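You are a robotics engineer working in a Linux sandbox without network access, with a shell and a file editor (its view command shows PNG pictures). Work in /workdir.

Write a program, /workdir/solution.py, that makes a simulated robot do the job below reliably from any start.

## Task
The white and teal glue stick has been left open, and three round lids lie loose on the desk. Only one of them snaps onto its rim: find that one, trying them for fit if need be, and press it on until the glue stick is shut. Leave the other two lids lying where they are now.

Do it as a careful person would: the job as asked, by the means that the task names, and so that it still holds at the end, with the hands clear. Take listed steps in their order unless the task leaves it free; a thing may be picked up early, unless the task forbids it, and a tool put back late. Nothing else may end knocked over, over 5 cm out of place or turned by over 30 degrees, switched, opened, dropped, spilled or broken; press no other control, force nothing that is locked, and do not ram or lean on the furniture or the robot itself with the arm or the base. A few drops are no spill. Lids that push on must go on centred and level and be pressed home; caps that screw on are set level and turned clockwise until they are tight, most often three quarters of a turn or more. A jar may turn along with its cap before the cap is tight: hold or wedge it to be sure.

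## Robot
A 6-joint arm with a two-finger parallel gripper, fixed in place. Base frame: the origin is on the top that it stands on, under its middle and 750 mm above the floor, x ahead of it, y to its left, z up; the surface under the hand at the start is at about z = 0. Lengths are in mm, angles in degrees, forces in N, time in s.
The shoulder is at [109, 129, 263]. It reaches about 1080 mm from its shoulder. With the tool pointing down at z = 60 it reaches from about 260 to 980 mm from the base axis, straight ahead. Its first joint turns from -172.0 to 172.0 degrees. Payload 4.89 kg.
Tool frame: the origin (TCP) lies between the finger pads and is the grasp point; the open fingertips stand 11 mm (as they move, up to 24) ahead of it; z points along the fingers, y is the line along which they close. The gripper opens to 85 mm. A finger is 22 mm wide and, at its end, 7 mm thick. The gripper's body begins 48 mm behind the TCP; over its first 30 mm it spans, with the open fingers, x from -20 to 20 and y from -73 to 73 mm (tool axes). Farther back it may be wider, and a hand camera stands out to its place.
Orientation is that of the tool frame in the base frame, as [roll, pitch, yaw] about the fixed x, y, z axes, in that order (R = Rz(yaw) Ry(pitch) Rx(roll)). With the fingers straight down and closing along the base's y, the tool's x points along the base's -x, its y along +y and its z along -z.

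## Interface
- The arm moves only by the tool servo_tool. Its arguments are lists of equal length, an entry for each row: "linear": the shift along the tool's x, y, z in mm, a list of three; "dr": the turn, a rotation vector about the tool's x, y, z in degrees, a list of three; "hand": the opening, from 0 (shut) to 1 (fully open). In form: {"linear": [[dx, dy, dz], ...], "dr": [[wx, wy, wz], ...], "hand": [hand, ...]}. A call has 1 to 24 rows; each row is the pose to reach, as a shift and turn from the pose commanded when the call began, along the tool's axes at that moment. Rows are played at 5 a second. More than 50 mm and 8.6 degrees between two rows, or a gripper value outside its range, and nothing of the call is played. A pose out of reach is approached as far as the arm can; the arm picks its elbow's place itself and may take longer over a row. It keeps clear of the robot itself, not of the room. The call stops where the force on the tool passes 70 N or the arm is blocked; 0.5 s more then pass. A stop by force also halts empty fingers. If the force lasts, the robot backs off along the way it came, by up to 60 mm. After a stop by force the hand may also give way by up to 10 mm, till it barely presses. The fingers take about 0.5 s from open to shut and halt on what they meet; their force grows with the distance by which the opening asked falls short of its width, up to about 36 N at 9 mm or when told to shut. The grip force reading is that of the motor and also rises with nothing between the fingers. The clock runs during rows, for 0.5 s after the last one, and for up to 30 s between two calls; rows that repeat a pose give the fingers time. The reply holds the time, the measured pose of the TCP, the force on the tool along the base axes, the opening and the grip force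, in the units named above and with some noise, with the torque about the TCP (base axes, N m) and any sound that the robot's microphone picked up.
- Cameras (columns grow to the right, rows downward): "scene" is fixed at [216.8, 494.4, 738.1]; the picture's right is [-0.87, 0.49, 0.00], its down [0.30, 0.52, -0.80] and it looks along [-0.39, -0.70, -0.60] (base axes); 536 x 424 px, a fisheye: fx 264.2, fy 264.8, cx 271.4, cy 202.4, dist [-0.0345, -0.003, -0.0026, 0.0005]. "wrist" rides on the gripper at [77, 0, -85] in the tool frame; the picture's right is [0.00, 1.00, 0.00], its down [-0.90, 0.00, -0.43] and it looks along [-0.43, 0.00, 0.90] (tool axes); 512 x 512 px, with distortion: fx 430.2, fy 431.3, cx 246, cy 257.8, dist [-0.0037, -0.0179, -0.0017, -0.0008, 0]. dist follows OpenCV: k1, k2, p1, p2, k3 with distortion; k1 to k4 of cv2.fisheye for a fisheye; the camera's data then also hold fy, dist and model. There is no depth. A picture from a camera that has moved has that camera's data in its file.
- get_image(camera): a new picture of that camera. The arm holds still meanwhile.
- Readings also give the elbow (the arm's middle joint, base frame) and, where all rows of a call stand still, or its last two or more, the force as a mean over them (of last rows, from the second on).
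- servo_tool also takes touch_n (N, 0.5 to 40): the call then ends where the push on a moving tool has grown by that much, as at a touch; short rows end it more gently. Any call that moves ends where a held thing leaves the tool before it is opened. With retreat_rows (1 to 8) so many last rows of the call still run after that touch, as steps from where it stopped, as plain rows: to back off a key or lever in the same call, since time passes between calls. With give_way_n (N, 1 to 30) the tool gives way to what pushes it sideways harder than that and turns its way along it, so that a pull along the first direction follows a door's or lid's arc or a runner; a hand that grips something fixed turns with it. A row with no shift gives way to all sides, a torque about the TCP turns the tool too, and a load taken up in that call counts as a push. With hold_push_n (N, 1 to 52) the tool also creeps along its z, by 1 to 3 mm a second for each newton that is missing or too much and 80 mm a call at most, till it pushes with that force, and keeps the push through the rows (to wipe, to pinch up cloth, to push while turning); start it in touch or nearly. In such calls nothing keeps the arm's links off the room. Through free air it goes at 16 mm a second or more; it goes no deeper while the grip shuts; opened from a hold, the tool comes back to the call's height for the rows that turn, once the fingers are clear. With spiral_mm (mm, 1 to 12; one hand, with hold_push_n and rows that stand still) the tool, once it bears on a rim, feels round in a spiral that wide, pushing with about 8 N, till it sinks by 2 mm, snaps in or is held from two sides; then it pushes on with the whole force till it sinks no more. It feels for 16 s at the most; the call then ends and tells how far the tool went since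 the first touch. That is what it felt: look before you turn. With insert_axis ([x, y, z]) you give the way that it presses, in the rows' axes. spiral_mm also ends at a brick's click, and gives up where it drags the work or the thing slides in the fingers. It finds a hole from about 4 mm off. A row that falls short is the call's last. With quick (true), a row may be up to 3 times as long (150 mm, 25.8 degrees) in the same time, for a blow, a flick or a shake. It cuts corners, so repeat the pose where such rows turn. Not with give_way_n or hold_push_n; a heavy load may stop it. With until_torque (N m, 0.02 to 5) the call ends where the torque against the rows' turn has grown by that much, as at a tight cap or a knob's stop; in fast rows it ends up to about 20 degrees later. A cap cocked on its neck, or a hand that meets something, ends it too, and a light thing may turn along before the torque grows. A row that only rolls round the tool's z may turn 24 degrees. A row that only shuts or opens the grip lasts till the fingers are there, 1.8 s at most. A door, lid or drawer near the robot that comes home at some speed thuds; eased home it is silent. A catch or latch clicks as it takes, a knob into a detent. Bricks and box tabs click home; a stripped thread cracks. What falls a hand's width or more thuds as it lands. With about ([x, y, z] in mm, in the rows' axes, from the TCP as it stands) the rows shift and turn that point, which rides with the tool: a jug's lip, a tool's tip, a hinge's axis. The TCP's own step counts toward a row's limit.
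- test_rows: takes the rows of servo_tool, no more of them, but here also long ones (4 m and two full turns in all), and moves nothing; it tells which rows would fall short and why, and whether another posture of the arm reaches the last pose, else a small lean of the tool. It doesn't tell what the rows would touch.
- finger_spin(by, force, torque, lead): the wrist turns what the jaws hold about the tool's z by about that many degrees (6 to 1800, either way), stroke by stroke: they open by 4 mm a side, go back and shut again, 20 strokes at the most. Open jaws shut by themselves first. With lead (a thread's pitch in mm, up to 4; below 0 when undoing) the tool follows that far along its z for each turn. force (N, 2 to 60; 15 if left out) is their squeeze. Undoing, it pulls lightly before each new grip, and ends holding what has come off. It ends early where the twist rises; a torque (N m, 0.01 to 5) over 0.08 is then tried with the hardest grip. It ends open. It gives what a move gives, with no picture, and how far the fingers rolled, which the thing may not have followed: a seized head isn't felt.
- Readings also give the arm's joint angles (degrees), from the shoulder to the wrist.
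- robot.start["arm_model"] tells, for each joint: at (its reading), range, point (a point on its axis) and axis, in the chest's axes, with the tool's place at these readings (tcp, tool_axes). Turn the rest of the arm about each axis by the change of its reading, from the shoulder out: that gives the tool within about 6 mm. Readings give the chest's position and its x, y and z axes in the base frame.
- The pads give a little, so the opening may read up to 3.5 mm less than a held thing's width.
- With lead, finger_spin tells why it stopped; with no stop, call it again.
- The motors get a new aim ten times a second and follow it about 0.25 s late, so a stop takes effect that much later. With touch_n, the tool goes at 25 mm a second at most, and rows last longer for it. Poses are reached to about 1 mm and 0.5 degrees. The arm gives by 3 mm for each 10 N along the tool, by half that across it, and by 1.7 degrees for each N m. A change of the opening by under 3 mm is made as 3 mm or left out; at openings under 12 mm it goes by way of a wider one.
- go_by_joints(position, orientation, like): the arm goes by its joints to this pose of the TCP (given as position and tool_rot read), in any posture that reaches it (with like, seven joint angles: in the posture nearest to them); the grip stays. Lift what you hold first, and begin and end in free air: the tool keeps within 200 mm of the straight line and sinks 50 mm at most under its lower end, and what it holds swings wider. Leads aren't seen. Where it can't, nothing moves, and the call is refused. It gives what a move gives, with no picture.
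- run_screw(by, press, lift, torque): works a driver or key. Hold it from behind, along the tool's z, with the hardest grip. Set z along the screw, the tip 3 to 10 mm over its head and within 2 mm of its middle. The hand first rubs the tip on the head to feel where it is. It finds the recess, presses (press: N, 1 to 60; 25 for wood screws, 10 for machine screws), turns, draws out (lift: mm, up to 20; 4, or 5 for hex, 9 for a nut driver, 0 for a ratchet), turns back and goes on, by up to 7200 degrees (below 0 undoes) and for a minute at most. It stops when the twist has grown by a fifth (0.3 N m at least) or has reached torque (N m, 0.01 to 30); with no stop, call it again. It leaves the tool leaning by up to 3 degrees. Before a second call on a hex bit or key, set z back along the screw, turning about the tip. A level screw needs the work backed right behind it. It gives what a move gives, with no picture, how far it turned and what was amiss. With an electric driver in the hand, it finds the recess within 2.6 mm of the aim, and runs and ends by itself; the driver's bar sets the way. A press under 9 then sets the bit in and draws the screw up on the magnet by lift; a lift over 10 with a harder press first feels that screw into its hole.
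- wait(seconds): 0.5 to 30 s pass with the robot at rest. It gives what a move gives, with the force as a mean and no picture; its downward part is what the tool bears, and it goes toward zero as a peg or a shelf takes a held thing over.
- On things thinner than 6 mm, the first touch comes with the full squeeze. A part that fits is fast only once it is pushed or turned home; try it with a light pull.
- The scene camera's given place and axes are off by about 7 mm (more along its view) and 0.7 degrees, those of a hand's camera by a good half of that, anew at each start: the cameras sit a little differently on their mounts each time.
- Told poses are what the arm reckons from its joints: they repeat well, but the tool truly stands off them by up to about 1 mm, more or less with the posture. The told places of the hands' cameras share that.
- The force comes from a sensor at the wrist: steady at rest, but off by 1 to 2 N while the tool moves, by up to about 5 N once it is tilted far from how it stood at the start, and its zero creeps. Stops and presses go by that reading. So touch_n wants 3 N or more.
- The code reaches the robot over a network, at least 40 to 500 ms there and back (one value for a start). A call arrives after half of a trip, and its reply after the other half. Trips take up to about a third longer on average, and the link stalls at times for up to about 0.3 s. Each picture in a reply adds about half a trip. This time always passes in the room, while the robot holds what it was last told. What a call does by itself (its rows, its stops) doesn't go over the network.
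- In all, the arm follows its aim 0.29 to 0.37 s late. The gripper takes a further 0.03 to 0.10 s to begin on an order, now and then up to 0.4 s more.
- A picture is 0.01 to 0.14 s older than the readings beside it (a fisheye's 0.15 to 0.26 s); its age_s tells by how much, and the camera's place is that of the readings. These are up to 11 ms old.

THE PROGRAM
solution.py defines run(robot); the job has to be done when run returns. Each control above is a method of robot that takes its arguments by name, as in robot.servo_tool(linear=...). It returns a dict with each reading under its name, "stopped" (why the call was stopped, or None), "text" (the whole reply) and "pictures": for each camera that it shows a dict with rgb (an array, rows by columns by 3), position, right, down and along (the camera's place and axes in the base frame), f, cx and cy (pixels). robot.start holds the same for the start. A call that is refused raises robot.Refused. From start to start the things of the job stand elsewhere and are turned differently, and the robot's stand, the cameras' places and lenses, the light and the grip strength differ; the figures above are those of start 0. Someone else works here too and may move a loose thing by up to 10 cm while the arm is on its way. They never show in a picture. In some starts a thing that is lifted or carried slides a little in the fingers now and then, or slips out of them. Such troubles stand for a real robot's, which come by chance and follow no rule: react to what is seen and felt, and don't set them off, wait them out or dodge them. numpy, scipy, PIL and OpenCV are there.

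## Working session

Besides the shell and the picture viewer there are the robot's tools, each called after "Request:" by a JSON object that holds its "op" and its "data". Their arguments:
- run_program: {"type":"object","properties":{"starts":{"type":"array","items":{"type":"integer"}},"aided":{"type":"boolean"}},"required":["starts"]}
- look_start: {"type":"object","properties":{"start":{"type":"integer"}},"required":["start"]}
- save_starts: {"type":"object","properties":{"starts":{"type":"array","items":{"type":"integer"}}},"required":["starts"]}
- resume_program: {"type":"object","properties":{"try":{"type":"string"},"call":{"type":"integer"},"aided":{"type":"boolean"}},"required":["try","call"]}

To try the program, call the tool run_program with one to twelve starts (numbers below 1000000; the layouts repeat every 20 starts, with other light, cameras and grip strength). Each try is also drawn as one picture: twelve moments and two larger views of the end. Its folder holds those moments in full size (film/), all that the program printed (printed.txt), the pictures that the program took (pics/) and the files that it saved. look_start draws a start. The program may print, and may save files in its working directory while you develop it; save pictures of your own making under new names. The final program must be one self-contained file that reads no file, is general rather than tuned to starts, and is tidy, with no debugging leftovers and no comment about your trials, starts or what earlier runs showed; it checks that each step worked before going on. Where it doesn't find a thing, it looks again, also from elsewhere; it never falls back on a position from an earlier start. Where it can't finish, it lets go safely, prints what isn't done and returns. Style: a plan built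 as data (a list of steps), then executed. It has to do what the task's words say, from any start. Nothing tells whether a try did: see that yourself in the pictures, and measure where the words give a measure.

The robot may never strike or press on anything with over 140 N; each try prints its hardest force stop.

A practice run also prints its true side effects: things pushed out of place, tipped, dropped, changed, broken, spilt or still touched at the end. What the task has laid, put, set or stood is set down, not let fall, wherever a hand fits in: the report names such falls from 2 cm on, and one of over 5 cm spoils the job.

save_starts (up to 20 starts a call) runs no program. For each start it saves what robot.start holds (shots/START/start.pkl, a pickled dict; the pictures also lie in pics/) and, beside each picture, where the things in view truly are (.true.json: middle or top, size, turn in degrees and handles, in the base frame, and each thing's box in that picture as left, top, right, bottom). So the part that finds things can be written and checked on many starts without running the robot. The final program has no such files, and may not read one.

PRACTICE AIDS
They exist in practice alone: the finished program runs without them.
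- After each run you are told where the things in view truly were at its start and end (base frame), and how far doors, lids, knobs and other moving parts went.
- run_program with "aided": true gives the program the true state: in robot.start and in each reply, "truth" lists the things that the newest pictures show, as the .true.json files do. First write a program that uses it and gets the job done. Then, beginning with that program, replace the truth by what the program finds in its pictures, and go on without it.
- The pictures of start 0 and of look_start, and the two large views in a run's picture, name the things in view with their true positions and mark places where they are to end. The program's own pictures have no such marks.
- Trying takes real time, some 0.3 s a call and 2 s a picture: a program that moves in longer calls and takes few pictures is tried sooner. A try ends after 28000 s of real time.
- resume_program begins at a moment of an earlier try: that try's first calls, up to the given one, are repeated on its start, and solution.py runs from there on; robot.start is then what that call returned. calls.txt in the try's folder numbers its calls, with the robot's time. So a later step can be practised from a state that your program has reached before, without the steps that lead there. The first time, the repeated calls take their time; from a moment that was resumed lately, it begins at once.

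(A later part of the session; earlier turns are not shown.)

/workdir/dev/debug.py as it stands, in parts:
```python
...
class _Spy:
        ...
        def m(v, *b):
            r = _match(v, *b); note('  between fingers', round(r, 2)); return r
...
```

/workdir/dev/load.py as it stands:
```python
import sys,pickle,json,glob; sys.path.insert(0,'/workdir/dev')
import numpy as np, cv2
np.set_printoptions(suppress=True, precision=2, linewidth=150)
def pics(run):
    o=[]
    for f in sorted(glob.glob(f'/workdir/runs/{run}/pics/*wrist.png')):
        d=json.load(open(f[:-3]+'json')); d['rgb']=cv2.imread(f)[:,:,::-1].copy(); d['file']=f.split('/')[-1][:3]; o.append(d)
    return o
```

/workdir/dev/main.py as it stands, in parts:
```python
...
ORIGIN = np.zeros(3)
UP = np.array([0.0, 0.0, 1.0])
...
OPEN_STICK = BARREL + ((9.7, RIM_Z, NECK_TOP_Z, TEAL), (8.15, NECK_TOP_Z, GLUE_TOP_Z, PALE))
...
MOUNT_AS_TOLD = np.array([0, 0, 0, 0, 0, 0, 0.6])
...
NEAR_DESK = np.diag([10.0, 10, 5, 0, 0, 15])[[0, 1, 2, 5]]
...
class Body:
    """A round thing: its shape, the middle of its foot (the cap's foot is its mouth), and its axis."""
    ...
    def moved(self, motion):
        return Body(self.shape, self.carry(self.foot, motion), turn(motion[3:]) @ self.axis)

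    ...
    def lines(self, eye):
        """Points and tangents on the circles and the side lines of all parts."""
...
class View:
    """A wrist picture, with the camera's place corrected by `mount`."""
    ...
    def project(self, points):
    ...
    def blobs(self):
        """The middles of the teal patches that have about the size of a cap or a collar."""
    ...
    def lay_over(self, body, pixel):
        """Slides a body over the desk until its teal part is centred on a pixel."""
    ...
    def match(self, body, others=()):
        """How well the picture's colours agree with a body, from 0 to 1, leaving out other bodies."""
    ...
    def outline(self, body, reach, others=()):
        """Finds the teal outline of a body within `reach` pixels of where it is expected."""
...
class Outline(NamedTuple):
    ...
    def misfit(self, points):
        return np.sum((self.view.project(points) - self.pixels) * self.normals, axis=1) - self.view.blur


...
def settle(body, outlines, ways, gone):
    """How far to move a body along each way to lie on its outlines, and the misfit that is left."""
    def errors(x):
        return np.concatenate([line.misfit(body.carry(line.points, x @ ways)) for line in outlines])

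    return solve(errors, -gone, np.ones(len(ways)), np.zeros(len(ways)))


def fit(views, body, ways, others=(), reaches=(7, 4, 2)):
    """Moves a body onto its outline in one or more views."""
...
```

```bash
cd /workdir; cat dev/debug.py dev/inject.py dev/build.sh dev/m.py dev/sum.sh
```

```text
_run = run
_log = open('log.txt', 'w')
def note(*a):
    print(*a, file=_log, flush=True)
class _Spy:
    def __init__(s, robot):
        s._r = robot; s.start = robot.start; s.Refused = robot.Refused; s.n = 0; s.last = None; s.hook = None
    def __getattr__(s, name):
        f = getattr(s._r, name)
        def g(**kw):
            if s.hook: kw = s.hook(s, name, kw) or kw
            r = f(**kw); s.n += 1
            if r.get('stopped') or r.get('heard'):
                note(f'[{s.n}] t={r.get("clock")} heard={r.get("heard")} pos={r.get("position")} F={r.get("ft_force")} w={r.get("gripper_width")} stopped={str(r.get("stopped"))[:110]}')
            if name == 'test_rows' and r.get('would fall short'): note(f'[{s.n}] short', r['would fall short'][:90])
            if name == 'get_image':
                t = [(x['name'][-3:], x['centre'], x.get('tilt')) for x in r.get('truth', []) if 'glue' in x['name']]
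                note(f'[{s.n}] picture', t if t != s.last else '')
                s.last = t
            return r
        return g
def _show(x):
    if isinstance(x, Sighting): return f'{_show(x.body)} q{x.quality:.2f}'
    if isinstance(x, Body): return f'{x.foot} {x.axis}'
    if isinstance(x, list): return ' | '.join(_show(y) for y in x[:2])
    return str(x)
def _wrap(owner, name, tell):
    f = getattr(owner, name) if owner else globals()[name]
    def g(*a, **k):
        r = f(*a, **k); t = tell(a, r)
        if t: note(' ', name, t)
        return r
    setattr(owner, name, g) if owner else globals().__setitem__(name, g)
_wrap(Job, 'sightings', lambda a, r: {CAP: 'cap', OPEN_STICK: 'open', SHUT_STICK: 'shut'}[a[2][0].shape] + ' ' + _show(r))
_wrap(None, 'fit', lambda a, r: len(a[0]) > 1 and _show(r))
_wrap(None, 'fit_between_pads', lambda a, r: f'q{r.quality:.2f}')
_wrap(None, 'calibrate', lambda a, r: _show(r))
_wrap(Job, 'see_held_cap', lambda a, r: _show(a[0].held))
_wrap(Job, 'offset_from_neck', lambda a, r: f'{r[:2]} z={a[2].foot[2]:.1f}')
_wrap(Job, 'choose', lambda a, r: f'{r} of {len(a[1])} room {a[2][r]:.1f} at {a[1][r][0]} z-axis {a[1][r][1][:, 2]}')
_wrap(Job, 'press', lambda a, r: f'{r} snapped={a[0].snapped} pos={a[0].arm.position} push={a[0].arm.push}')
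_wrap(View, 'shade_of_foot', lambda a, r: f'{r:.2f}')
_match = View.match
def _grip(f):
    def g(job, *a):
        def m(v, *b):
            r = _match(v, *b); note('  between fingers', round(r, 2)); return r
        View.match = m
        try: return f(job, *a)
        finally: View.match = _match; note('  gripped', job.arm.reading['gripper_width'], job.arm.reading['grasp_force'])
    return g
Job.grip = _grip(Job.grip)
def _step(s):
    def g(job):
        note('==', s.name)
        try: getattr(job, s.action.__name__)()
        except Exception as e:
            note('setback:', repr(e)); raise
    return s._replace(action=g)
PLAN[:] = [_step(s) for s in PLAN]
def run(robot):
    np.set_printoptions(suppress=True, precision=2)
    spy = _Spy(robot)
    if 'inject' in globals(): inject(spy)
    _run(spy)


def _once(owner, name, before=None, after=None, skip=0):
    f = getattr(owner, name); n = [0]
    def g(job, *a, **k):
        n[0] += 1; now = n[0] == skip + 1
        if now and before: note('INJECT before', name); before(job)
        r = f(job, *a, **k)
        if now and after: note('INJECT after', name); after(job)
        return r
    setattr(owner, name, g)
def _drop(job, by=(0, 0, 0), lean=0):
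    arm = job.arm
    arm.move(arm.aim + by, arm.aim_axes @ turn([0, lean, 0]))
    arm.set_opening(34.); arm.move(at_height(arm.aim, 150)); arm.set_opening(0.)
def _quarter(job, way):
    cap = job.cap
    axes = pointing_down(way, LEAN_AHEAD)
    job.grip(cap.middle - 19.5 * axes[:, 2], axes); job.put_down(LEAN_BACK); job.measure_cap()
def _to_upside(job):
    _quarter(job, 70)
    cap = job.cap; way = bearing(cap.axis)
    if abs(way - job.arm.outward(cap.middle)) < 110: lean, after = LEAN_AHEAD, LEAN_BACK
    else: way, lean, after = way + 180, LEAN_BACK, LEAN_AHEAD
    axes = pointing_down(way, lean)
    job.grip(cap.middle - 19.5 * axes[:, 2], axes); job.put_down(after); job.measure_cap()
def _shift(what, by):
    return lambda job: setattr(job, what, getattr(job, what).shifted(np.array(by, float)))
def _set(**k): globals().update(k)
SCENES = {
    'transit': lambda: _once(Job, 'hover', before=lambda j: _drop(j, (-50, 20, 0))),
    'tumble': lambda: _once(Job, 'hover', before=lambda j: _drop(j, (-50, 20, 0), 45)),
    'seated': lambda: _once(Job, 'slip_on', after=lambda j: (_drop(j), j.see_held_cap(None))),
    'perched': lambda: _once(Job, 'hover', after=lambda j: (_drop(j, (2, 0, -31)), j.see_held_cap(None))),
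    'edge': lambda: _once(Job, 'hover', after=lambda j: (_drop(j, (8, 5, 0)), j.see_held_cap(None))),
    'weak': lambda: _set(PRESS_IN_GRIP=5.0),
    'stick': lambda: _once(Job, 'hover', before=_shift('stick', (70, -60, 0))),
    'cap': lambda: _once(Job, 'measure_cap', after=_shift('cap', (30, -50, 0))),
    'lying': lambda: _once(Job, 'measure_cap', after=lambda j: _quarter(j, 70)),
    'upside': lambda: _once(Job, 'measure_cap', after=_to_upside),
}
def inject(spy):
    import pickle
    _, layout = min((np.linalg.norm(np.subtract(pickle.load(open(f'/workdir/shots/{i}/start.pkl', 'rb'))['position'], spy.start['position'])), i) for i in CHOSEN)
    note('SCENE', CHOSEN[layout]); print('scene', CHOSEN[layout])
    SCENES[CHOSEN[layout]]()
#!/bin/bash
cd /workdir
if [ -n "$1" ]; then (cat dev/main.py dev/debug.py dev/inject.py; echo "CHOSEN = $1") > solution.py; else cat dev/main.py dev/debug.py > solution.py; fi
python3 -c "import ast;ast.parse(open('solution.py').read())"
import sys; sys.path.insert(0,'/workdir/dev')
from load import *
run=sys.argv[1]; sel=sys.argv[2].split(',') if len(sys.argv)>2 else None
P=[p for p in pics(run) if sel is None or p['file'] in sel]
ims=[p['rgb'].copy() for p in P]
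for im,p in zip(ims,P): cv2.putText(im,p['file'],(5,25),0,0.9,(255,0,0),2)
n=3 if len(ims)<=6 else 4
while len(ims)%n: ims.append(ims[0]*0)
M=np.vstack([np.hstack(ims[i:i+n]) for i in range(0,len(ims),n)])
if M.shape[1]>1600: M=cv2.resize(M,None,fx=1600/M.shape[1],fy=1600/M.shape[1],interpolation=cv2.INTER_AREA)
cv2.imwrite('/tmp/m.png',M[:,:,::-1]); print([p['file'] for p in P])
#!/bin/bash
# summary of the tries whose folders start with $1
for d in $(ls -d /workdir/runs/$1_start* | sort -t t -k3 -n); do echo "--- $(basename $d) $(tail -1 $d/printed.txt)"; grep -E "${2:-setback|CONTACT|heard=[^N]|grip [0-9]|best shut|width}" $d/log.txt | cut -c1-${3:-110}; done
```

```bash
cd /workdir; python3 dev/m.py 019_start13 017,025,034,036,039,065; for s in 9 12 14; do echo "=== $s"; grep -E "SCENE|INJECT|left the tool|choose|gripped|between|^==|setback" runs/019_start$s/log.txt | cut -c1-170; done
```

```text
['017', '025', '034', '036', '039', '065']
=== 9
SCENE lying
== free the hand
== find the glue stick and its cap
== measure the glue stick
== measure the cap
INJECT after measure_cap
  between fingers 0.76
  gripped 24.8 29.6
  choose 2 of 72 room 20.5 at [491.38 -16.83  25.08] z-axis [-0.28  0.77 -0.57]
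[24] t=42.9 heard=thud pos=[494.6, -14.8, 151.1] F=[0.8, 0.6, -1.5] w=0.0 stopped=stopped in row 10: the held thing left the tool; the commanded pose is now the measured 
setback: Setback('a move ended early (stopped in row 10: the held thing left the tool; the commanded pose is now the measured one)')
== free the hand
== find the glue stick and its cap
== measure the cap
== stand the cap up
  choose 0 of 4 room 20.1 at [488.45  38.09  24.13] z-axis [-0.5   0.65 -0.57]
  between fingers 0.78
  gripped 24.8 29.1
[41] t=76.4 heard=thud pos=[488.5, 37.9, 191.7] F=[0.4, 0.1, -0.4] w=0.0 stopped=stopped in row 9: the held thing left the tool; the commanded pose is now the measured on
setback: Setback('a move ended early (stopped in row 9: the held thing left the tool; the commanded pose is now the measured one)')
== free the hand
== find the glue stick and its cap
== measure the cap
== stand the cap up
  choose 0 of 24 room 44.4 at [488.78  53.43  32.63] z-axis [ 0.11  0.56 -0.82]
  between fingers 0.83
  gripped 24.5 29.7
  choose 1 of 62 room 25.9 at [492.24  68.53  24.77] z-axis [-0.18 -0.8  -0.57]
  choose 0 of 8 room 41.1 at [485.63  42.61  26.88] z-axis [ 0.14  0.56 -0.82]
  between fingers 0.73
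  gripped 24.5 29.4
  choose 0 of 64 room 25.5 at [492.34  28.67  29.33] z-axis [-0.36  0.74 -0.57]
== take the cap
  choose 0 of 23 room 49.4 at [487.51  37.13  26.5 ] z-axis [ 0.  0. -1.]
  between fingers 0.87
  gripped 24.8 30.2
  fit_between_pads q0.58
== slip the cap over the neck
  fit_between_pads q0.58
== press the cap home
== let go of the cap
== see the cap on the rim
=== 12
SCENE upside
== free the hand
== find the glue stick and its cap
== measure the glue stick
== measure the cap
INJECT after measure_cap
  between fingers 0.76
  gripped 24.8 25.4
  choose 2 of 42 room 25.7 at [601.46 -14.55  23.14] z-axis [-0.28  0.77 -0.57]
[25] t=48.6 heard=None pos=[601.3, -14.6, 62.8] F=[-0.6, -0.2, 0.0] w=0.0 stopped=stopped in row 22: the held thing left the tool; the commanded pose is now the measured 
  between fingers 0.69
  gripped 24.8 24.9
[41] t=80.1 heard=thud pos=[577.0, 42.5, 183.2] F=[-0.9, -0.5, -0.7] w=0.0 stopped=stopped in row 11: the held thing left the tool; the commanded pose is now the measured
setback: Setback('a move ended early (stopped in row 11: the held thing left the tool; the commanded pose is now the measured one)')
== free the hand
== find the glue stick and its cap
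== measure the cap
== stand the cap up
  choose 0 of 4 room 0.0 at [640.02 195.46  25.27] z-axis [-0.46 -0.68 -0.57]
  between fingers 0.81
  gripped 24.8 25.6
  choose 1 of 32 room 27.3 at [638.55 123.22  36.19] z-axis [ 0.07  0.57 -0.82]
[60] t=112.6 heard=thud pos=[638.9, 122.9, 145.3] F=[-1.3, -0.1, -0.8] w=0.0 stopped=stopped in row 11: the held thing left the tool; the commanded pose is now the measur
setback: Setback('a move ended early (stopped in row 11: the held thing left the tool; the commanded pose is now the measured one)')
== free the hand
== find the glue stick and its cap
== measure the cap
== stand the cap up
  choose 0 of 4 room 16.8 at [628.16  86.95  27.73] z-axis [ 0.48  0.32 -0.82]
  between fingers 0.75
  gripped 24.8 25.4
  choose 5 of 60 room 24.2 at [631.84  71.42  28.14] z-axis [-0.2  -0.79 -0.57]
== take the cap
  choose 0 of 23 room 42.3 at [628.37  59.28  26.72] z-axis [ 0.  0. -1.]
  between fingers 0.88
  gripped 24.8 26.0
  fit_between_pads q0.61
== slip the cap over the neck
  fit_between_pads q0.48
== press the cap home
== let go of the cap
== see the cap on the rim
=== 14
SCENE perched
== free the hand
== find the glue stick and its cap
== measure the glue stick
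== measure the cap
== take the cap
  choose 0 of 23 room 63.5 at [569.68  10.58  27.66] z-axis [ 0.  0. -1.]
  between fingers 0.86
  gripped 24.4 24.4
  fit_between_pads q0.64
== slip the cap over the neck
  fit_between_pads q0.45
INJECT after hover
setback: Setback('the cap has left the fingers')
== free the hand
== find the glue stick and its cap
== measure the cap
== see the cap on the rim
== press on the cap's top
```

View /tmp/m.png

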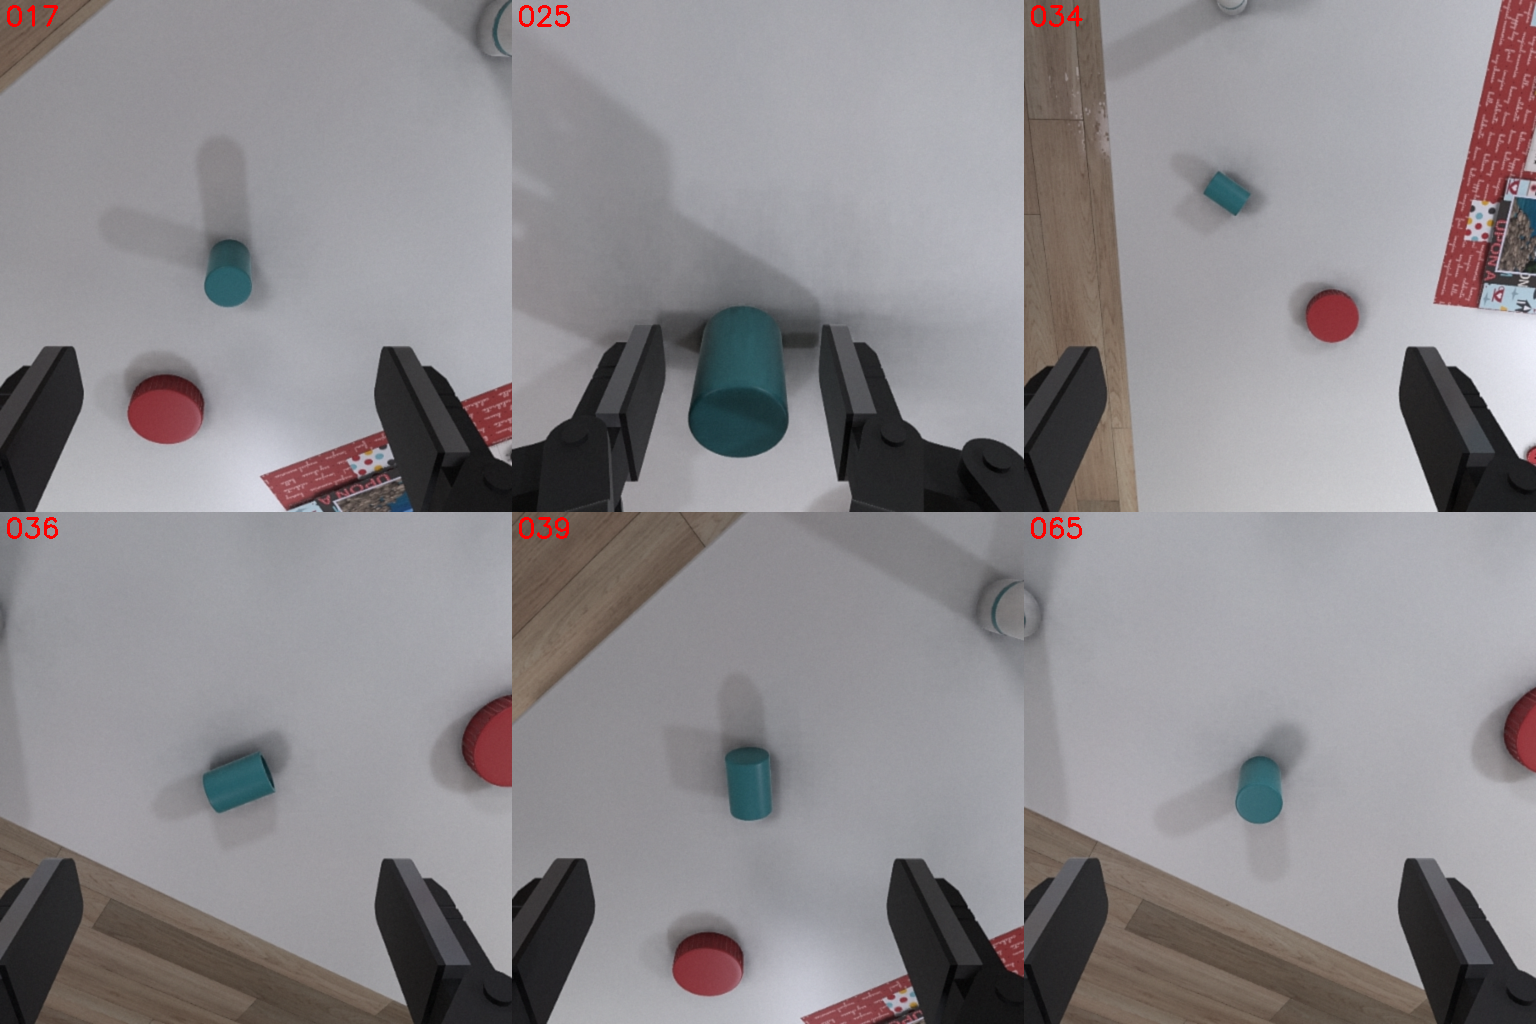

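```bash
cd /workdir; grep -hE "left the tool" runs/0*/log.txt | wc -l; grep -lE "left the tool" runs/0*/log.txt; for s in 13 14 17 9; do echo "=== 018 $s"; grep -E "SCENE|INJECT|left the tool|choose|gripped" runs/018_start$s/log.txt | cut -c1-150; done; dev/build.sh "{0:'upside',2:'upside',4:'upside',6:'lying'}"
```

```text
15
runs/018_start14/log.txt
runs/018_start9/log.txt
runs/019_start12/log.txt
runs/019_start13/log.txt
runs/019_start9/log.txt
=== 018 13
SCENE seated
  choose 0 of 23 room 52.4 at [569.51   9.8   26.89] z-axis [ 0.  0. -1.]
  gripped 24.3 23.5
INJECT after hover
  choose 0 of 2 room -1.0 at [427.94 -46.67  24.81] z-axis [-0.82  0.06 -0.57]
  gripped 24.8 23.9
  choose 17 of 68 room 25.8 at [481.87 -87.11  35.71] z-axis [ 0.29  0.5  -0.82]
  choose 0 of 23 room 20.5 at [486.18 -78.74  27.31] z-axis [ 0.  0. -1.]
  gripped 24.8 23.7
=== 018 14
SCENE perched
  choose 0 of 23 room 62.8 at [569.65  10.57  27.68] z-axis [ 0.  0. -1.]
  gripped 24.4 25.0
INJECT after hover
  choose 0 of 4 room 24.2 at [600.53 -27.88  29.52] z-axis [ 0.08 -0.57 -0.82]
  gripped 24.8 24.4
  choose 0 of 78 room 48.8 at [606.06 -45.91  31.11] z-axis [-0.24  0.78 -0.57]
[51] t=91.3 heard=thud pos=[603.9, -38.4, 197.9] F=[0.3, 0.2, 0.9] w=0.0 stopped=stopped in row 7: the held thing left the tool; the commanded pose is
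setback: Setback('a move ended early (stopped in row 7: the held thing left the tool; the commanded pose is now the measured one)')
  choose 0 of 2 room -12.7 at [343.94  52.81  24.43] z-axis [-0.81 -0.14 -0.57]
  gripped 24.4 24.6
  choose 36 of 46 room 26.7 at [273.3  208.43  35.53] z-axis [ 0.51 -0.27 -0.82]
  choose 0 of 23 room 21.8 at [283.95 202.01  26.83] z-axis [ 0.  0. -1.]
  gripped 24.4 24.7
=== 018 17
SCENE weak
  choose 0 of 23 room 50.4 at [570.73   8.79  26.5 ] z-axis [ 0.  0. -1.]
  gripped 24.3 37.8
=== 018 9
SCENE lying
INJECT after measure_cap
  gripped 24.5 29.6
[21] t=37.8 heard=thud pos=[515.1, -3.4, 214.8] F=[0.2, 0.0, -0.3] w=0.0 stopped=stopped in row 6: the held thing left the tool; the commanded pose is
setback: Setback('a move ended early (stopped in row 6: the held thing left the tool; the commanded pose is now the measured one)')
  choose 0 of 4 room 35.2 at [469.8  -89.72  29.64] z-axis [-0.25 -0.51 -0.82]
  gripped 24.8 30.0
  choose 0 of 60 room 27.1 at [ 472.2  -107.58   30.1 ] z-axis [-0.11  0.81 -0.57]
  choose 0 of 23 room 26.6 at [470.06 -94.96  26.35] z-axis [ 0.  0. -1.]
  gripped 24.8 29.8
```

Request:
{"op": "run_program", "data": {"starts": [0,2,4,6], "aided": true}}

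```text
start 0: the program ran to its end; ended at 318 s after 185 calls; force stops 0; side effects: none; picture: runs/020_start0/film.png
truly, at the start (base frame, mm): glue stick middle [484.0, 51.0, 41.0], turned 126.0 degrees; glue stick cap middle [570.0, 10.0, 18.0], turned 0.0 degrees; lid middle [320.0, 78.0, 8.0], turned 0.0 degrees; lid middle [670.0, 98.0, 8.0], turned 0.0 degrees; self-adhesive button middle [475.0, 271.0, 4.0], turned 20.0 degrees; short piece of twine middle [463.0, 291.0, 3.0]
truly, at the end (base frame, mm): glue stick middle [485.0, 50.0, 41.0], turned 126.0 degrees; glue stick cap middle [485.0, 50.0, 80.0], turned 9.0 degrees; lid middle [320.0, 78.0, 8.0], turned 0.0 degrees; lid middle [670.0, 98.0, 8.0], turned 0.0 degrees; self-adhesive button middle [475.0, 271.0, 4.0], turned 20.0 degrees; short piece of twine middle [463.0, 291.0, 3.0]; heart sticker middle [500.0, 303.0, 2.0], turned 0.0 degrees; long piece of twine middle [580.0, 328.0, 5.0]; scrapbook page middle [520.0, 346.0, 2.0], turned -5.0 degrees; ticket booth sticker middle [631.0, 333.0, 6.0], turned 0.0 degrees; film strip paper middle [210.0, 243.0, 0.0], its own corners [[202.0, 216.0, 0.0], [234.0, 227.0, 0.0], [219.0, 270.0, 0.0], [186.0, 260.0, 0.0]], 100% lying open; paper camera middle [188.0, 243.0, 2.0], its own corners [[166.0, 225.0, 2.0], [192.0, 214.0, 2.0], [210.0, 261.0, 2.0], [185.0, 272.0, 3.0]], 100% lying open; brown tape roll middle [264.0, 337.0, 3.0], turned 0.0 degrees; black paper offcut middle [164.0, 216.0, 0.0], its own corners [[157.0, 175.0, 0.0], [199.0, 208.0, 0.0], [175.0, 254.0, 0.0], [123.0, 226.0, 0.0]], 100% lying open; round paper tag middle [171.0, 277.0, 3.0], its own corners [[152.0, 257.0, 2.0], [192.0, 257.0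, 3.0], [190.0, 297.0, 4.0], [149.0, 297.0, 3.0]], 100% lying open; seat ticket middle [139.0, 242.0, 2.0], its own corners [[117.0, 230.0, 2.0], [164.0, 235.0, 2.0], [161.0, 252.0, 2.0], [114.0, 251.0, 2.0]], 100% lying open
scene upside
Could not measure the glue stick: the glue stick is not where it was seen.
Could not find the glue stick and its cap: the glue stick is not in view.
Could not measure the glue stick: the glue stick is not where it was seen.
Could not find the glue stick and its cap: the glue stick is not in view.
The glue stick is shut.

start 2: the program ran to its end; ended at 286 s after 125 calls; force stops 0; side effects: none; picture: runs/020_start2/film.png
truly, at the start (base frame, mm): glue stick middle [458.0, 5.0, 41.0], turned 156.0 degrees; self-adhesive button middle [475.0, 271.0, 4.0], turned 20.0 degrees; short piece of twine middle [463.0, 291.0, 3.0]; heart sticker middle [500.0, 303.0, 2.0], turned 0.0 degrees; long piece of twine middle [580.0, 328.0, 5.0]; scrapbook page middle [520.0, 346.0, 2.0], turned -5.0 degrees; ticket booth sticker middle [631.0, 333.0, 6.0], turned 0.0 degrees; glue stick cap middle [570.0, 10.0, 18.0], turned 0.0 degrees; brown tape roll middle [264.0, 337.0, 3.0], turned 0.0 degrees; film strip paper middle [210.0, 243.0, 0.0], its own corners [[202.0, 216.0, 0.0], [234.0, 227.0, 0.0], [219.0, 270.0, 0.0], [186.0, 260.0, 0.0]], 100% lying open; paper camera middle [188.0, 243.0, 2.0], its own corners [[166.0, 225.0, 2.0], [192.0, 214.0, 2.0], [210.0, 261.0, 2.0], [185.0, 272.0, 3.0]], 100% lying open; thin tape roll middle [243.0, 417.0, 3.0], turned 0.0 degrees; lid middle [670.0, -72.0, 8.0], turned 0.0 degrees; round paper tag middle [171.0, 277.0, 3.0], its own corners [[152.0, 257.0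, 2.0], [192.0, 257.0, 3.0], [190.0, 297.0, 4.0], [149.0, 297.0, 3.0]], 100% lying open; checked paper scrap middle [470.0, 562.0, 0.0], its own corners [[425.0, 551.0, 0.0], [509.0, 538.0, 0.0], [515.0, 573.0, 0.0], [431.0, 586.0, 0.0]], 100% lying open; black paper offcut middle [164.0, 216.0, 0.0], its own corners [[157.0, 175.0, 0.0], [199.0, 208.0, 0.0], [175.0, 254.0, 0.0], [123.0, 226.0, 0.0]], 100% lying open
truly, at the end (base frame, mm): glue stick middle [457.0, 4.0, 41.0], turned 156.0 degrees; glue stick cap middle [457.0, 4.0, 80.0], turned 16.0 degrees; lid middle [320.0, -92.0, 8.0], turned 0.0 degrees; lid middle [670.0, -72.0, 8.0], turned 0.0 degrees; self-adhesive button middle [475.0, 271.0, 4.0], turned 20.0 degrees; film strip paper middle [210.0, 243.0, 0.0], its own corners [[202.0, 216.0, 0.0], [234.0, 227.0, 0.0], [219.0, 270.0, 0.0], [186.0, 260.0, 0.0]], 100% lying open; scrapbook page middle [520.0, 346.0, 2.0], turned -5.0 degrees; paper camera middle [188.0, 243.0, 2.0], its own corners [[166.0, 225.0, 2.0], [192.0, 214.0, 2.0], [210.0, 261.0, 2.0], [185.0, 272.0, 3.0]], 100% lying open; black paper offcut middle [164.0, 216.0, 0.0], its own corners [[157.0, 175.0, 0.0], [199.0, 208.0, 0.0], [175.0, 254.0, 0.0], [123.0, 226.0, 0.0]], 100% lying open; brown tape roll middle [264.0, 337.0, 3.0], turned 0.0 degrees; round paper tag middle [171.0, 277.0, 3.0], its own corners [[152.0, 257.0, 2.0], [192.0, 257.0, 3.0], [190.0, 297.0, 4.0], [149.0, 297.0, 3.0]], 100% lying open; seat ticket middle [139.0, 242.0, 2.0], its own corners [[117.0, 230.0, 2.0], [164.0, 235.0, 2.0], [161.0, 252.0, 2.0], [114.0, 251.0, 2.0]], 100% lying open; white tape roll middle [132.0, 244.0, 7.0], turned 0.0 degrees; paper ticket middle [131.0, 245.0, 2.0], its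 own corners [[123.0, 226.0, 2.0], [153.0, 245.0, 2.0], [140.0, 264.0, 3.0], [110.0, 244.0, 2.0]], 100% lying open; starry paper card middle [124.0, 238.0, 1.0], its own corners [[89.0, 217.0, 1.0], [164.0, 212.0, 1.0], [159.0, 260.0, 2.0], [84.0, 262.0, 2.0]], 100% lying open; backing card middle [148.0, 269.0, 2.0], its own corners [[77.0, 222.0, 1.0], [204.0, 208.0, 1.0], [220.0, 314.0, 3.0], [89.0, 331.0, 4.0]], 100% lying open
scene upside
The glue stick is shut.

start 4: the program ran to its end; ended at 230 s after 115 calls; force stops 0; side effects: none; picture: runs/020_start4/film.png
truly, at the start (base frame, mm): 
truly, at the end (base frame, mm): glue stick middle [544.0, 51.0, 41.0], turned -166.0 degrees; glue stick cap middle [544.0, 51.0, 80.0], turned -125.0 degrees; lid middle [721.0, 30.0, 8.0], turned 0.0 degrees; self-adhesive button middle [475.0, 271.0, 4.0], turned 20.0 degrees; short piece of twine middle [463.0, 291.0, 3.0]; heart sticker middle [500.0, 303.0, 2.0], turned 0.0 degrees; long piece of twine middle [580.0, 328.0, 5.0]; scrapbook page middle [520.0, 346.0, 2.0], turned -5.0 degrees; ticket booth sticker middle [631.0, 333.0, 6.0], turned 0.0 degrees; film strip paper middle [210.0, 243.0, 0.0], its own corners [[202.0, 216.0, 0.0], [234.0, 227.0, 0.0], [219.0, 270.0, 0.0], [186.0, 260.0, 0.0]], 100% lying open; self-adhesive button middle [835.0, 320.0, 3.0], turned 0.0 degrees; brown tape roll middle [264.0, 337.0, 3.0], turned 0.0 degrees; paper camera middle [188.0, 243.0, 2.0], its own corners [[166.0, 225.0, 2.0], [192.0, 214.0, 2.0], [210.0, 261.0, 2.0], [185.0, 272.0, 3.0]], 100% lying open; black paper offcut middle [164.0, 216.0, 0.0], its own corners [[157.0, 175.0, 0.0], [199.0, 208.0, 0.0], [175.0, 254.0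, 0.0], [123.0, 226.0, 0.0]], 100% lying open
scene upside
Could not measure the cap: a move ended early (stopped in row 7: the held thing left the tool; the commanded pose is now the measured one).
Could not stand the cap up: a move ended early (stopped in row 5: the held thing left the tool; the commanded pose is now the measured one).
The glue stick is shut.

start 6: the program ran to its end; ended at 199 s after 120 calls; force stops 0; side effects: none; picture: runs/020_start6/film.png
truly, at the start (base frame, mm): glue stick middle [586.0, 63.0, 41.0], turned 2.0 degrees; self-adhesive button middle [475.0, 271.0, 4.0], turned 20.0 degrees; short piece of twine middle [463.0, 291.0, 3.0]; heart sticker middle [500.0, 303.0, 2.0], turned 0.0 degrees; brown tape roll middle [264.0, 337.0, 3.0], turned 0.0 degrees; film strip paper middle [210.0, 243.0, 0.0], its own corners [[202.0, 216.0, 0.0], [234.0, 227.0, 0.0], [219.0, 270.0, 0.0], [186.0, 260.0, 0.0]], 100% lying open; paper camera middle [188.0, 243.0, 2.0], its own corners [[166.0, 225.0, 2.0], [192.0, 214.0, 2.0], [210.0, 261.0, 2.0], [185.0, 272.0, 3.0]], 100% lying open; paper film frame middle [194.0, 282.0, 3.0], its own corners [[188.0, 267.0, 2.0], [206.0, 271.0, 2.0], [199.0, 296.0, 3.0], [181.0, 292.0, 3.0]], 100% lying open; paper clock face middle [184.0, 245.0, 1.0], its own corners [[170.0, 231.0, 1.0], [199.0, 231.0, 1.0], [198.0, 260.0, 2.0], [169.0, 260.0, 2.0]], 100% lying open; round paper tag middle [171.0, 277.0, 3.0], its own corners [[152.0, 257.0, 2.0], [192.0, 257.0, 3.0], [190.0, 297.0, 4.0], [149.0, 297.0, 3.0]], 100% lying open; scrapbook page middle [520.0, 346.0, 2.0], turned -5.0 degrees; long piece of twine middle [580.0, 328.0, 5.0]; black paper offcut middle [164.0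, 216.0, 0.0], its own corners [[157.0, 175.0, 0.0], [199.0, 208.0, 0.0], [175.0, 254.0, 0.0], [123.0, 226.0, 0.0]], 100% lying open; lid middle [514.0, 10.0, 8.0], turned 0.0 degrees; small paper flag middle [157.0, 224.0, 2.0], its own corners [[159.0, 220.0, 2.0], [161.0, 220.0, 2.0], [164.0, 228.0, 2.0], [143.0, 227.0, 2.0]], 100% lying open; paper label middle [142.0, 219.0, 2.0], its own corners [[128.0, 219.0, 2.0], [155.0, 214.0, 2.0], [157.0, 219.0, 2.0], [129.0, 224.0, 2.0]], 100% lying open
truly, at the end (base frame, mm): glue stick middle [586.0, 63.0, 41.0], turned 2.0 degrees; ticket booth sticker middle [631.0, 333.0, 6.0], turned 0.0 degrees; long piece of twine middle [580.0, 328.0, 5.0]; scrapbook page middle [520.0, 346.0, 2.0], turned -5.0 degrees; heart sticker middle [500.0, 303.0, 2.0], turned 0.0 degrees; self-adhesive button middle [475.0, 271.0, 4.0], turned 20.0 degrees; short piece of twine middle [463.0, 291.0, 3.0]; self-adhesive button middle [835.0, 320.0, 3.0], turned 0.0 degrees; glue stick cap middle [570.0, 10.0, 18.0], turned 0.0 degrees; star sticker middle [450.0, 453.0, 3.0], turned 0.0 degrees; lid middle [514.0, 10.0, 8.0], turned 0.0 degrees; self-adhesive button middle [885.0, 325.0, 3.0], turned 25.0 degrees
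scene lying
Could not measure the glue stick: the glue stick is not where it was seen.
Could not find the glue stick and its cap: the glue stick is not in view.
Could not measure the glue stick: the glue stick is not where it was seen.
Could not find the glue stick and its cap: the glue stick is not in view.
Could not measure the glue stick: the glue stick is not where it was seen.
Could not find the glue stick and its cap: the glue stick is not in view.
Could not measure the glue stick: the glue stick is not where it was seen.
Could not find the glue stick and its cap: the glue stick is not in view.
Could not measure the glue stick: the glue stick is not where it was seen.
Could not find the glue stick and its cap: the glue stick is not in view.
Not done: the glue stick is still open.
```

```bash
cd /workdir; head -50 runs/020_start6/log.txt | cut -c1-200; echo; head -32 runs/020_start0/log.txt | cut -c1-200; ls runs/020_start6/pics | grep png | head -12 | tr '\n' ' '
```

```text
SCENE lying
== free the hand
== find the glue stick and its cap
[2] picture [('ick', [586.0, 63.0, 41.0], 0), ('cap', [570.0, 10.0, 18.0], 0)]
  sightings open [589.16  63.69   5.41] [0. 0. 1.] q0.35
  sightings cap [570.07   9.62   8.99] [0. 0. 1.] q0.55
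== measure the glue stick
[4] picture 
  sightings open [585.46  63.4    8.94] [0. 0. 1.] q0.53 | [585.49  63.4    8.83] [0. 0. 1.] q0.53
[6] picture 
  sightings open [585.91  64.95   8.6 ] [0. 0. 1.] q0.41 | [585.89  65.04   8.75] [0. 0. 1.] q0.41
[8] picture 
  sightings open 
setback: Setback('the glue stick is not where it was seen')
== free the hand
== find the glue stick and its cap
[10] picture 
  sightings open 
[12] picture 
  sightings open 
[14] picture [('ick', [586.0, 63.0, 41.0], 0)]
  sightings open 
[16] picture 
  sightings open 
[18] picture 
  sightings open 
[20] picture [('ick', [586.0, 63.0, 41.0], 0), ('cap', [570.0, 10.0, 18.0], 0)]
  sightings open 
[22] picture [('ick', [586.0, 63.0, 41.0], 0)]
  sightings open 
[24] picture [('ick', [586.0, 63.0, 41.0], 0), ('cap', [570.0, 10.0, 18.0], 0)]
  sightings open 
setback: Setback('the glue stick is not in view')
== free the hand
== find the glue stick and its cap
[26] picture 
  sightings open [589.34  63.3    5.2 ] [0. 0. 1.] q0.33
== measure the glue stick
[28] picture 
  sightings open [586.42  63.74   4.42] [0. 0. 1.] q0.45 | [586.44  63.74   4.32] [0. 0. 1.] q0.44
[30] picture 
  sightings open [586.2   64.88   8.82] [0. 0. 1.] q0.45 | [586.17  65.     9.02] [0. 0. 1.] q0.45
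[32] picture 
  sightings open 
setback: Setback('the glue stick is not where it was seen')
== free the hand
== find the glue stick and its cap
[34] picture 
  sightings open 
[36] picture 

SCENE upside
== free the hand
== find the glue stick and its cap
[2] picture [('ick', [484.0, 51.0, 41.0], 0), ('cap', [570.0, 10.0, 18.0], 0)]
  sightings open [481.67  52.35  10.16] [0. 0. 1.] q0.35
  sightings cap [568.78  11.76   8.92] [0. 0. 1.] q0.64
== measure the glue stick
[4] picture 
  sightings open [482.9   52.04   3.06] [0. 0. 1.] q0.39 | [482.5   51.99   4.41] [0. 0. 1.] q0.21
[6] picture 
  sightings open [482.9   53.14   7.9 ] [0. 0. 1.] q0.42 | [482.92  53.08   7.82] [0. 0. 1.] q0.41
[8] picture 
  sightings open 
setback: Setback('the glue stick is not where it was seen')
== free the hand
== find the glue stick and its cap
[10] picture 
  sightings open 
[12] picture 
  sightings open 
[14] picture [('ick', [484.0, 51.0, 41.0], 0)]
  sightings open 
[16] picture 
  sightings open 
[18] picture 
  sightings open 
[20] picture [('ick', [484.0, 51.0, 41.0], 0), ('cap', [570.0, 10.0, 18.0], 0)]
  sightings open 
[22] picture [('ick', [484.0, 51.0, 41.0], 0)]
  sightings open 
[24] picture [('ick', [484.0, 51.0, 41.0], 0), ('cap', [570.0, 10.0, 18.0], 0)]
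  sightings open 
000_scene.png 000_wrist.png 002_wrist.png 004_wrist.png 007_wrist.png 010_wrist.png 012_wrist.png 014_wrist.png 017_wrist.png 020_wrist.png 022_wrist.png 025_wrist.png 
```

```bash
cd /workdir; cat dev/load.py; cat dev/t8.py
```

```text
import sys,pickle,json,glob; sys.path.insert(0,'/workdir/dev')
import numpy as np, cv2
np.set_printoptions(suppress=True, precision=2, linewidth=150)
def pics(run):
    o=[]
    for f in sorted(glob.glob(f'/workdir/runs/{run}/pics/*wrist.png')):
        d=json.load(open(f[:-3]+'json')); d['rgb']=cv2.imread(f)[:,:,::-1].copy(); d['file']=f.split('/')[-1][:3]; o.append(d)
    return o
import sys; sys.path.insert(0,'/workdir/dev')
from load import *
from main import *
import os,re,time
class R: pass
st=pickle.load(open('/workdir/shots/0/start.pkl','rb')); R.start=st
def nums(s): return np.array([float(x) for x in re.findall(r'-?\d+\.?\d*(?:e-?\d+)?',s)])
# far views: true and false sightings
T=[];F=[];TS=[];FS=[]
for run in sorted(os.listdir('/workdir/runs')):
    if run[:3] not in('010','011','016'): continue
    L=open(f'/workdir/runs/{run}/log.txt').read()
    s=nums(re.search(r"\('ick', \[[^]]*\]",L).group(0)); c=nums(re.search(r"\('cap', \[[^]]*\]",L).group(0))
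    for p in pics(run)[:6]:
        v=View(p,MOUNT_AS_TOLD); j=Job(R)
        t0=time.time()
        for x in j.sightings(v,[Body(OPEN_STICK,ORIGIN,UP)],None,NEAR_DESK,[]):
            (TS if flat_distance(x.body.foot,s)<30 else FS).append((round(x.quality,2),run,p['file'],x.body.foot))
        for known in (None,Body(BARREL,at_height(s,0),UP)):
            j.stick=known
            if known:
                j.see_stick(v)
            f=j.see_cap(v)
            t=[x for x in f if flat_distance(x.body.middle,c)<35]; o=[x for x in f if flat_distance(x.body.middle,c)>=35]
            if t and known: T.append((round(t[0].quality,2),round(t[0].body.tilt)))
            if o: F.append((round(o[0].quality,2),run,p['file'],o[0].body.middle,round(o[0].body.tilt),known is not None, round(flat_distance(o[0].body.middle,s)), t and round(t[0].quality,2)))
print('time',time.time()-t0)
print('true cap',len(T),np.percentile([t[0] for t in T],[0,10,50,90]),'lying best',sum(t[1]>30 for t in T))
print('false cap',len(F)); [print(' ',*f) for f in sorted(F,key=lambda f:-f[0])[:14]]
print('true stick',len(TS),np.percentile([t[0] for t in TS],[0,10,50,90])); print('false stick',len(FS)); [print(' ',*f) for f in sorted(FS,key=lambda f:-f[0])[:8]]
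```

```bash
cd /workdir; python3 dev/m.py 020_start6 002,004,007,010,012,014
```

```text
['002', '004', '007', '010', '012', '014']
```

View /tmp/m.png

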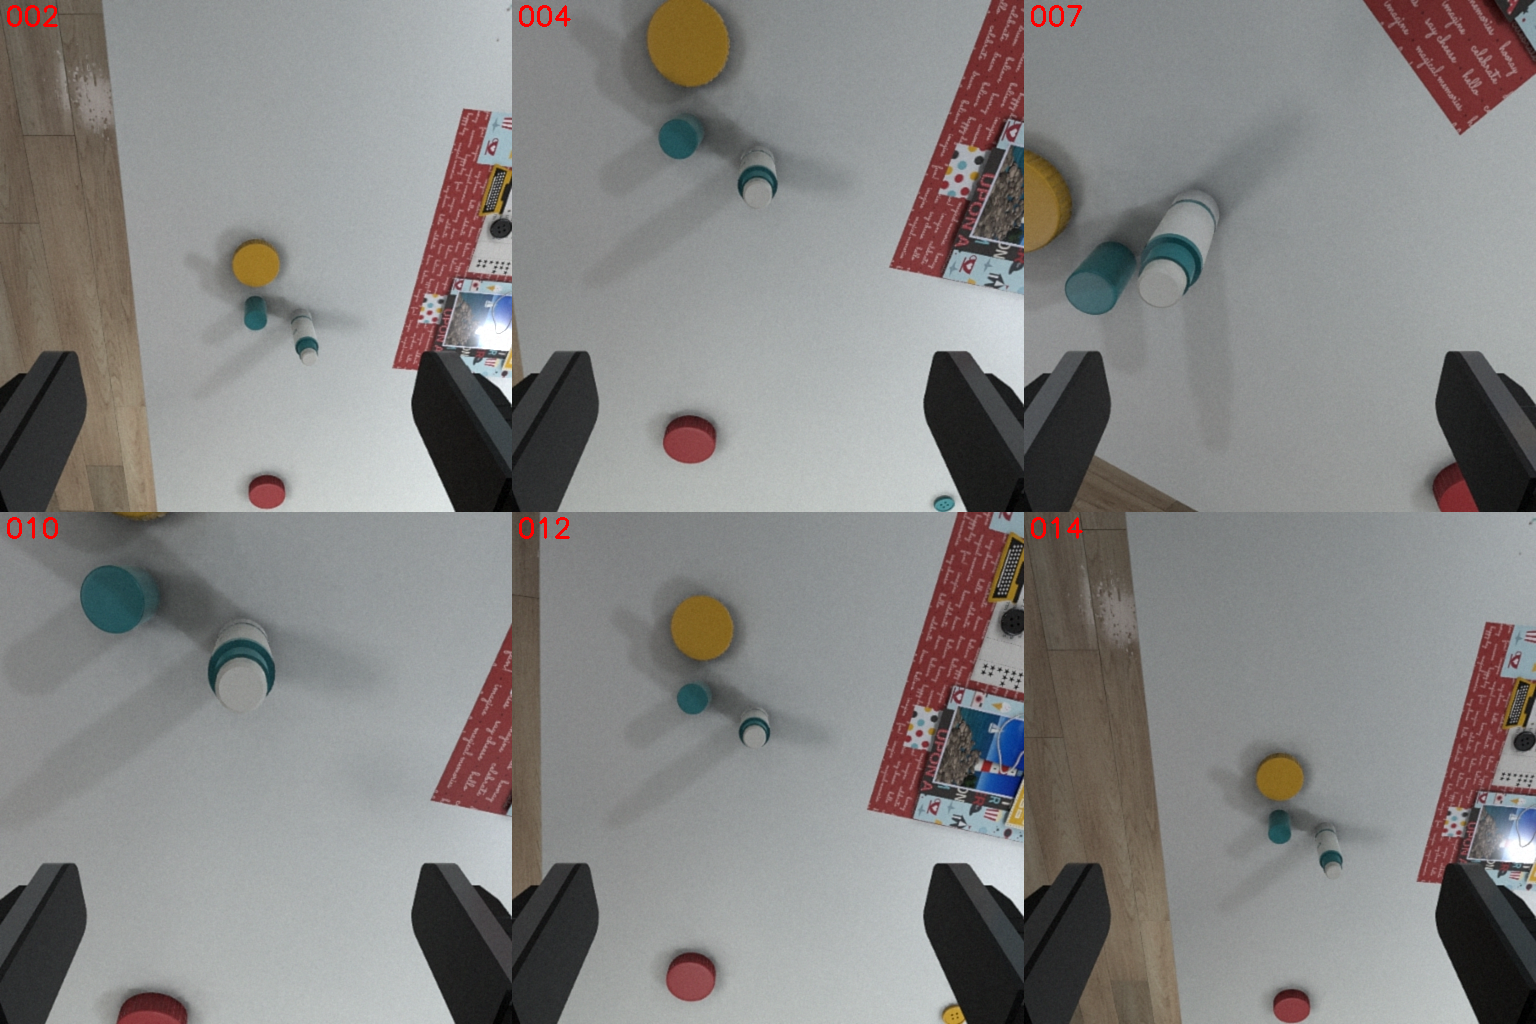

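```bash
cd /workdir; cat > dev/t9.py <<'EOF'
import sys; sys.path.insert(0,'/workdir/dev')
from load import *
from main import *
import main
for run,f,s in (('020_start6','010',(585.9,64.9)),('020_start0','010',(482.9,53.1))):
    p=[p for p in pics(run) if p['file']==f][0]
    v=View(p,MOUNT_AS_TOLD)
    known=Body(OPEN_STICK,np.array([*s,0.]),UP)
    G=[known]+[v.lay_over(Body(OPEN_STICK,ORIGIN,UP),px) for px in v.blobs()]
    ims=[]
    for g in G:
        r=fit([v],g,NEAR_DESK)
        line=v.outline(r.body,2)
        print(run,g.foot,'->',r.body.foot,round(r.quality,2),'match',round(v.match(r.body),2),'share',round(line.share,2),len(line.points), 'misfit',np.abs(line.misfit(line.points)).mean().round(2))
        im=p['rgb'].copy(); c=v.project(known.foot+70*UP)[0].astype(int)
        k=5; x0,y0=c-50
        im=cv2.resize(im[y0:y0+100,x0:x0+100],None,fx=k,fy=k,interpolation=cv2.INTER_CUBIC)
        for q in v.project(g.lines(v.eye)[0]): cv2.circle(im,tuple(((q-[x0,y0]+.5)*k).astype(int)),1,(255,255,0),-1)
        for q in v.project(line.points): cv2.circle(im,tuple(((q-[x0,y0]+.5)*k).astype(int)),1,(255,0,0),-1)
        ims.append(im)
    cv2.imwrite(f'/tmp/{run}.png',np.hstack(ims[:3])[:,:,::-1])
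A=[cv2.imread(f'/tmp/020_start{i}.png') for i in (6,0)]; w=min(a.shape[1] for a in A)
cv2.imwrite('/tmp/m.png',np.vstack([a[:,:w] for a in A]))
EOF
python3 dev/t9.py
```

```text
020_start6 [585.9  64.9   0. ] -> [587.35  64.    -1.15] 0.02 match 0.74 share 0.96 96 misfit 1.91
020_start6 [568.31  12.69   0.  ] -> [567.2   14.59  -3.41] 0.07 match 0.22 share 0.41 39 misfit 1.93
020_start6 [585.95  63.75   0.  ] -> [587.07  63.98  -0.01] 0.0 match 0.77 share 0.96 96 misfit 1.68Traceback (most recent call last):
  File "/workdir/dev/t9.py", line 6, in <module>
    p=[p for p in pics(run) if p['file']==f][0]
      ~~~~~~~~~~~~~~~~~~~~~~~~~~~~~~~~~~~~~~^^^
IndexError: list index out of range
```

View /tmp/m.png

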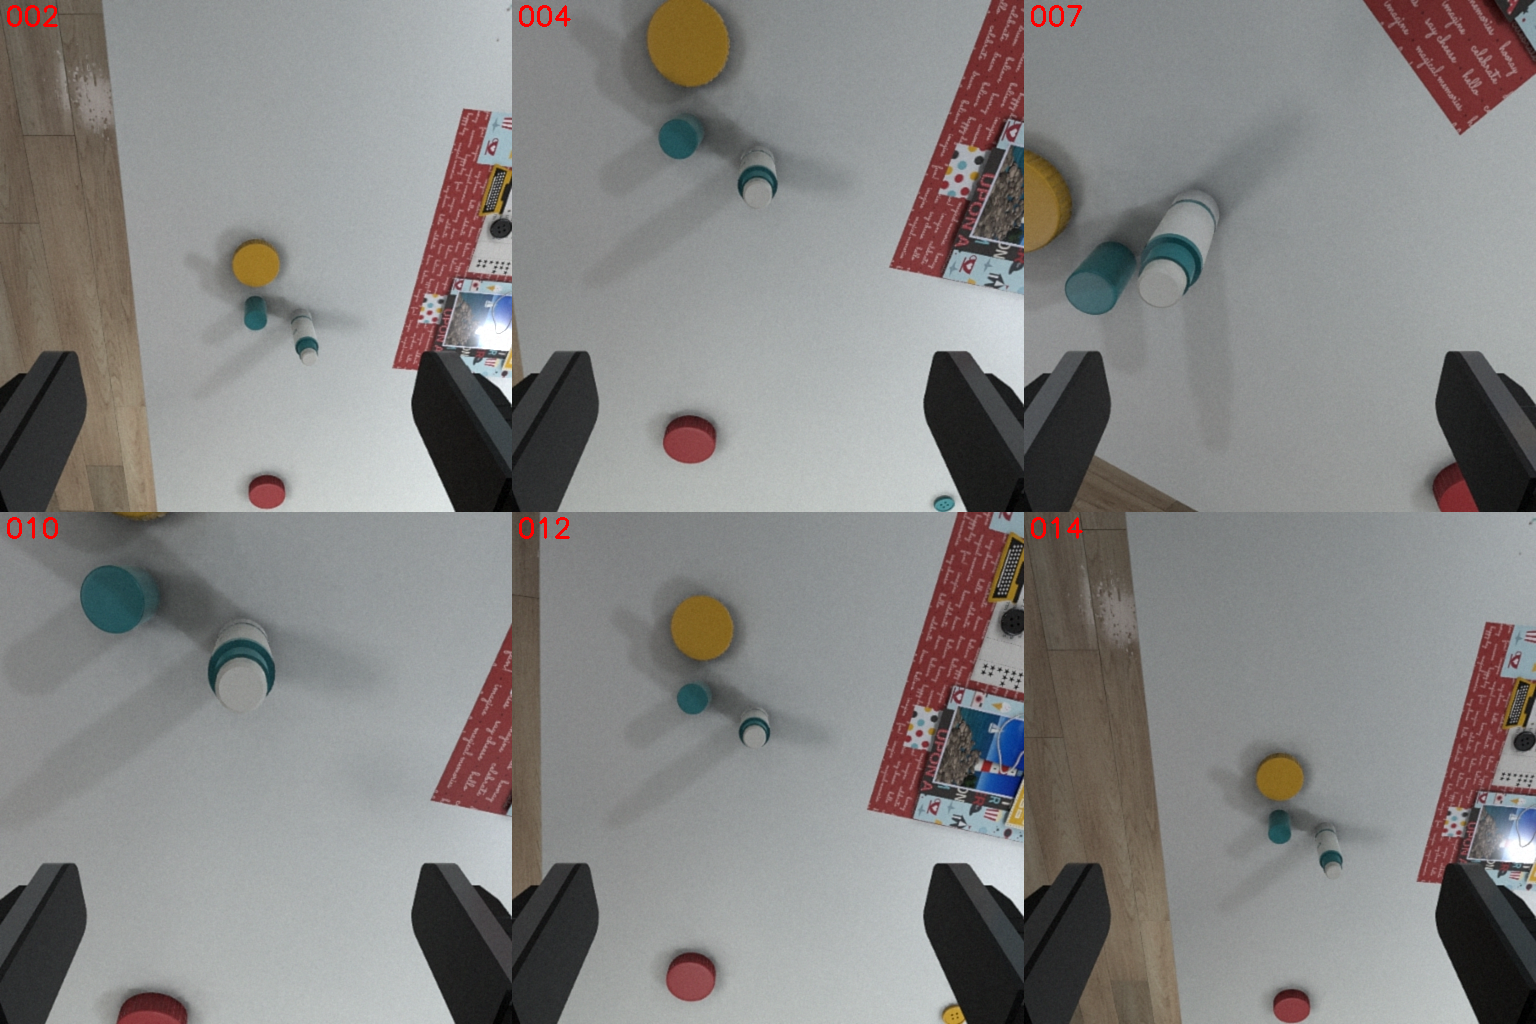

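```bash
cd /workdir; cat > dev/t9.py <<'EOF'
import sys; sys.path.insert(0,'/workdir/dev')
from load import *
from main import *
import main
p=[p for p in pics('020_start6') if p['file']=='010'][0]
v=View(p,MOUNT_AS_TOLD)
body=Body(OPEN_STICK,np.array([585.9,64.9,0.]),UP); ways=NEAR_DESK
gone=np.zeros(4)
for reach in (7,4,2):
    o=[v.outline(body,reach)]
    step,mis=settle(body,o,ways,gone)
    print(reach,len(o[0].points),step@ways,mis)
    gone,body=gone+step,body.moved(step@ways)
EOF
python3 dev/t9.py
```

```text
7 99 [ 1.04 -0.92  0.53  0.    0.   -7.98] 1.6885942565481236
4 95 [-0.25 -0.04  1.04  0.    0.   -7.51] 1.640884033226998
2 95 [ 0.66  0.06 -2.73  0.    0.   18.97] 3.4641368782190023
```

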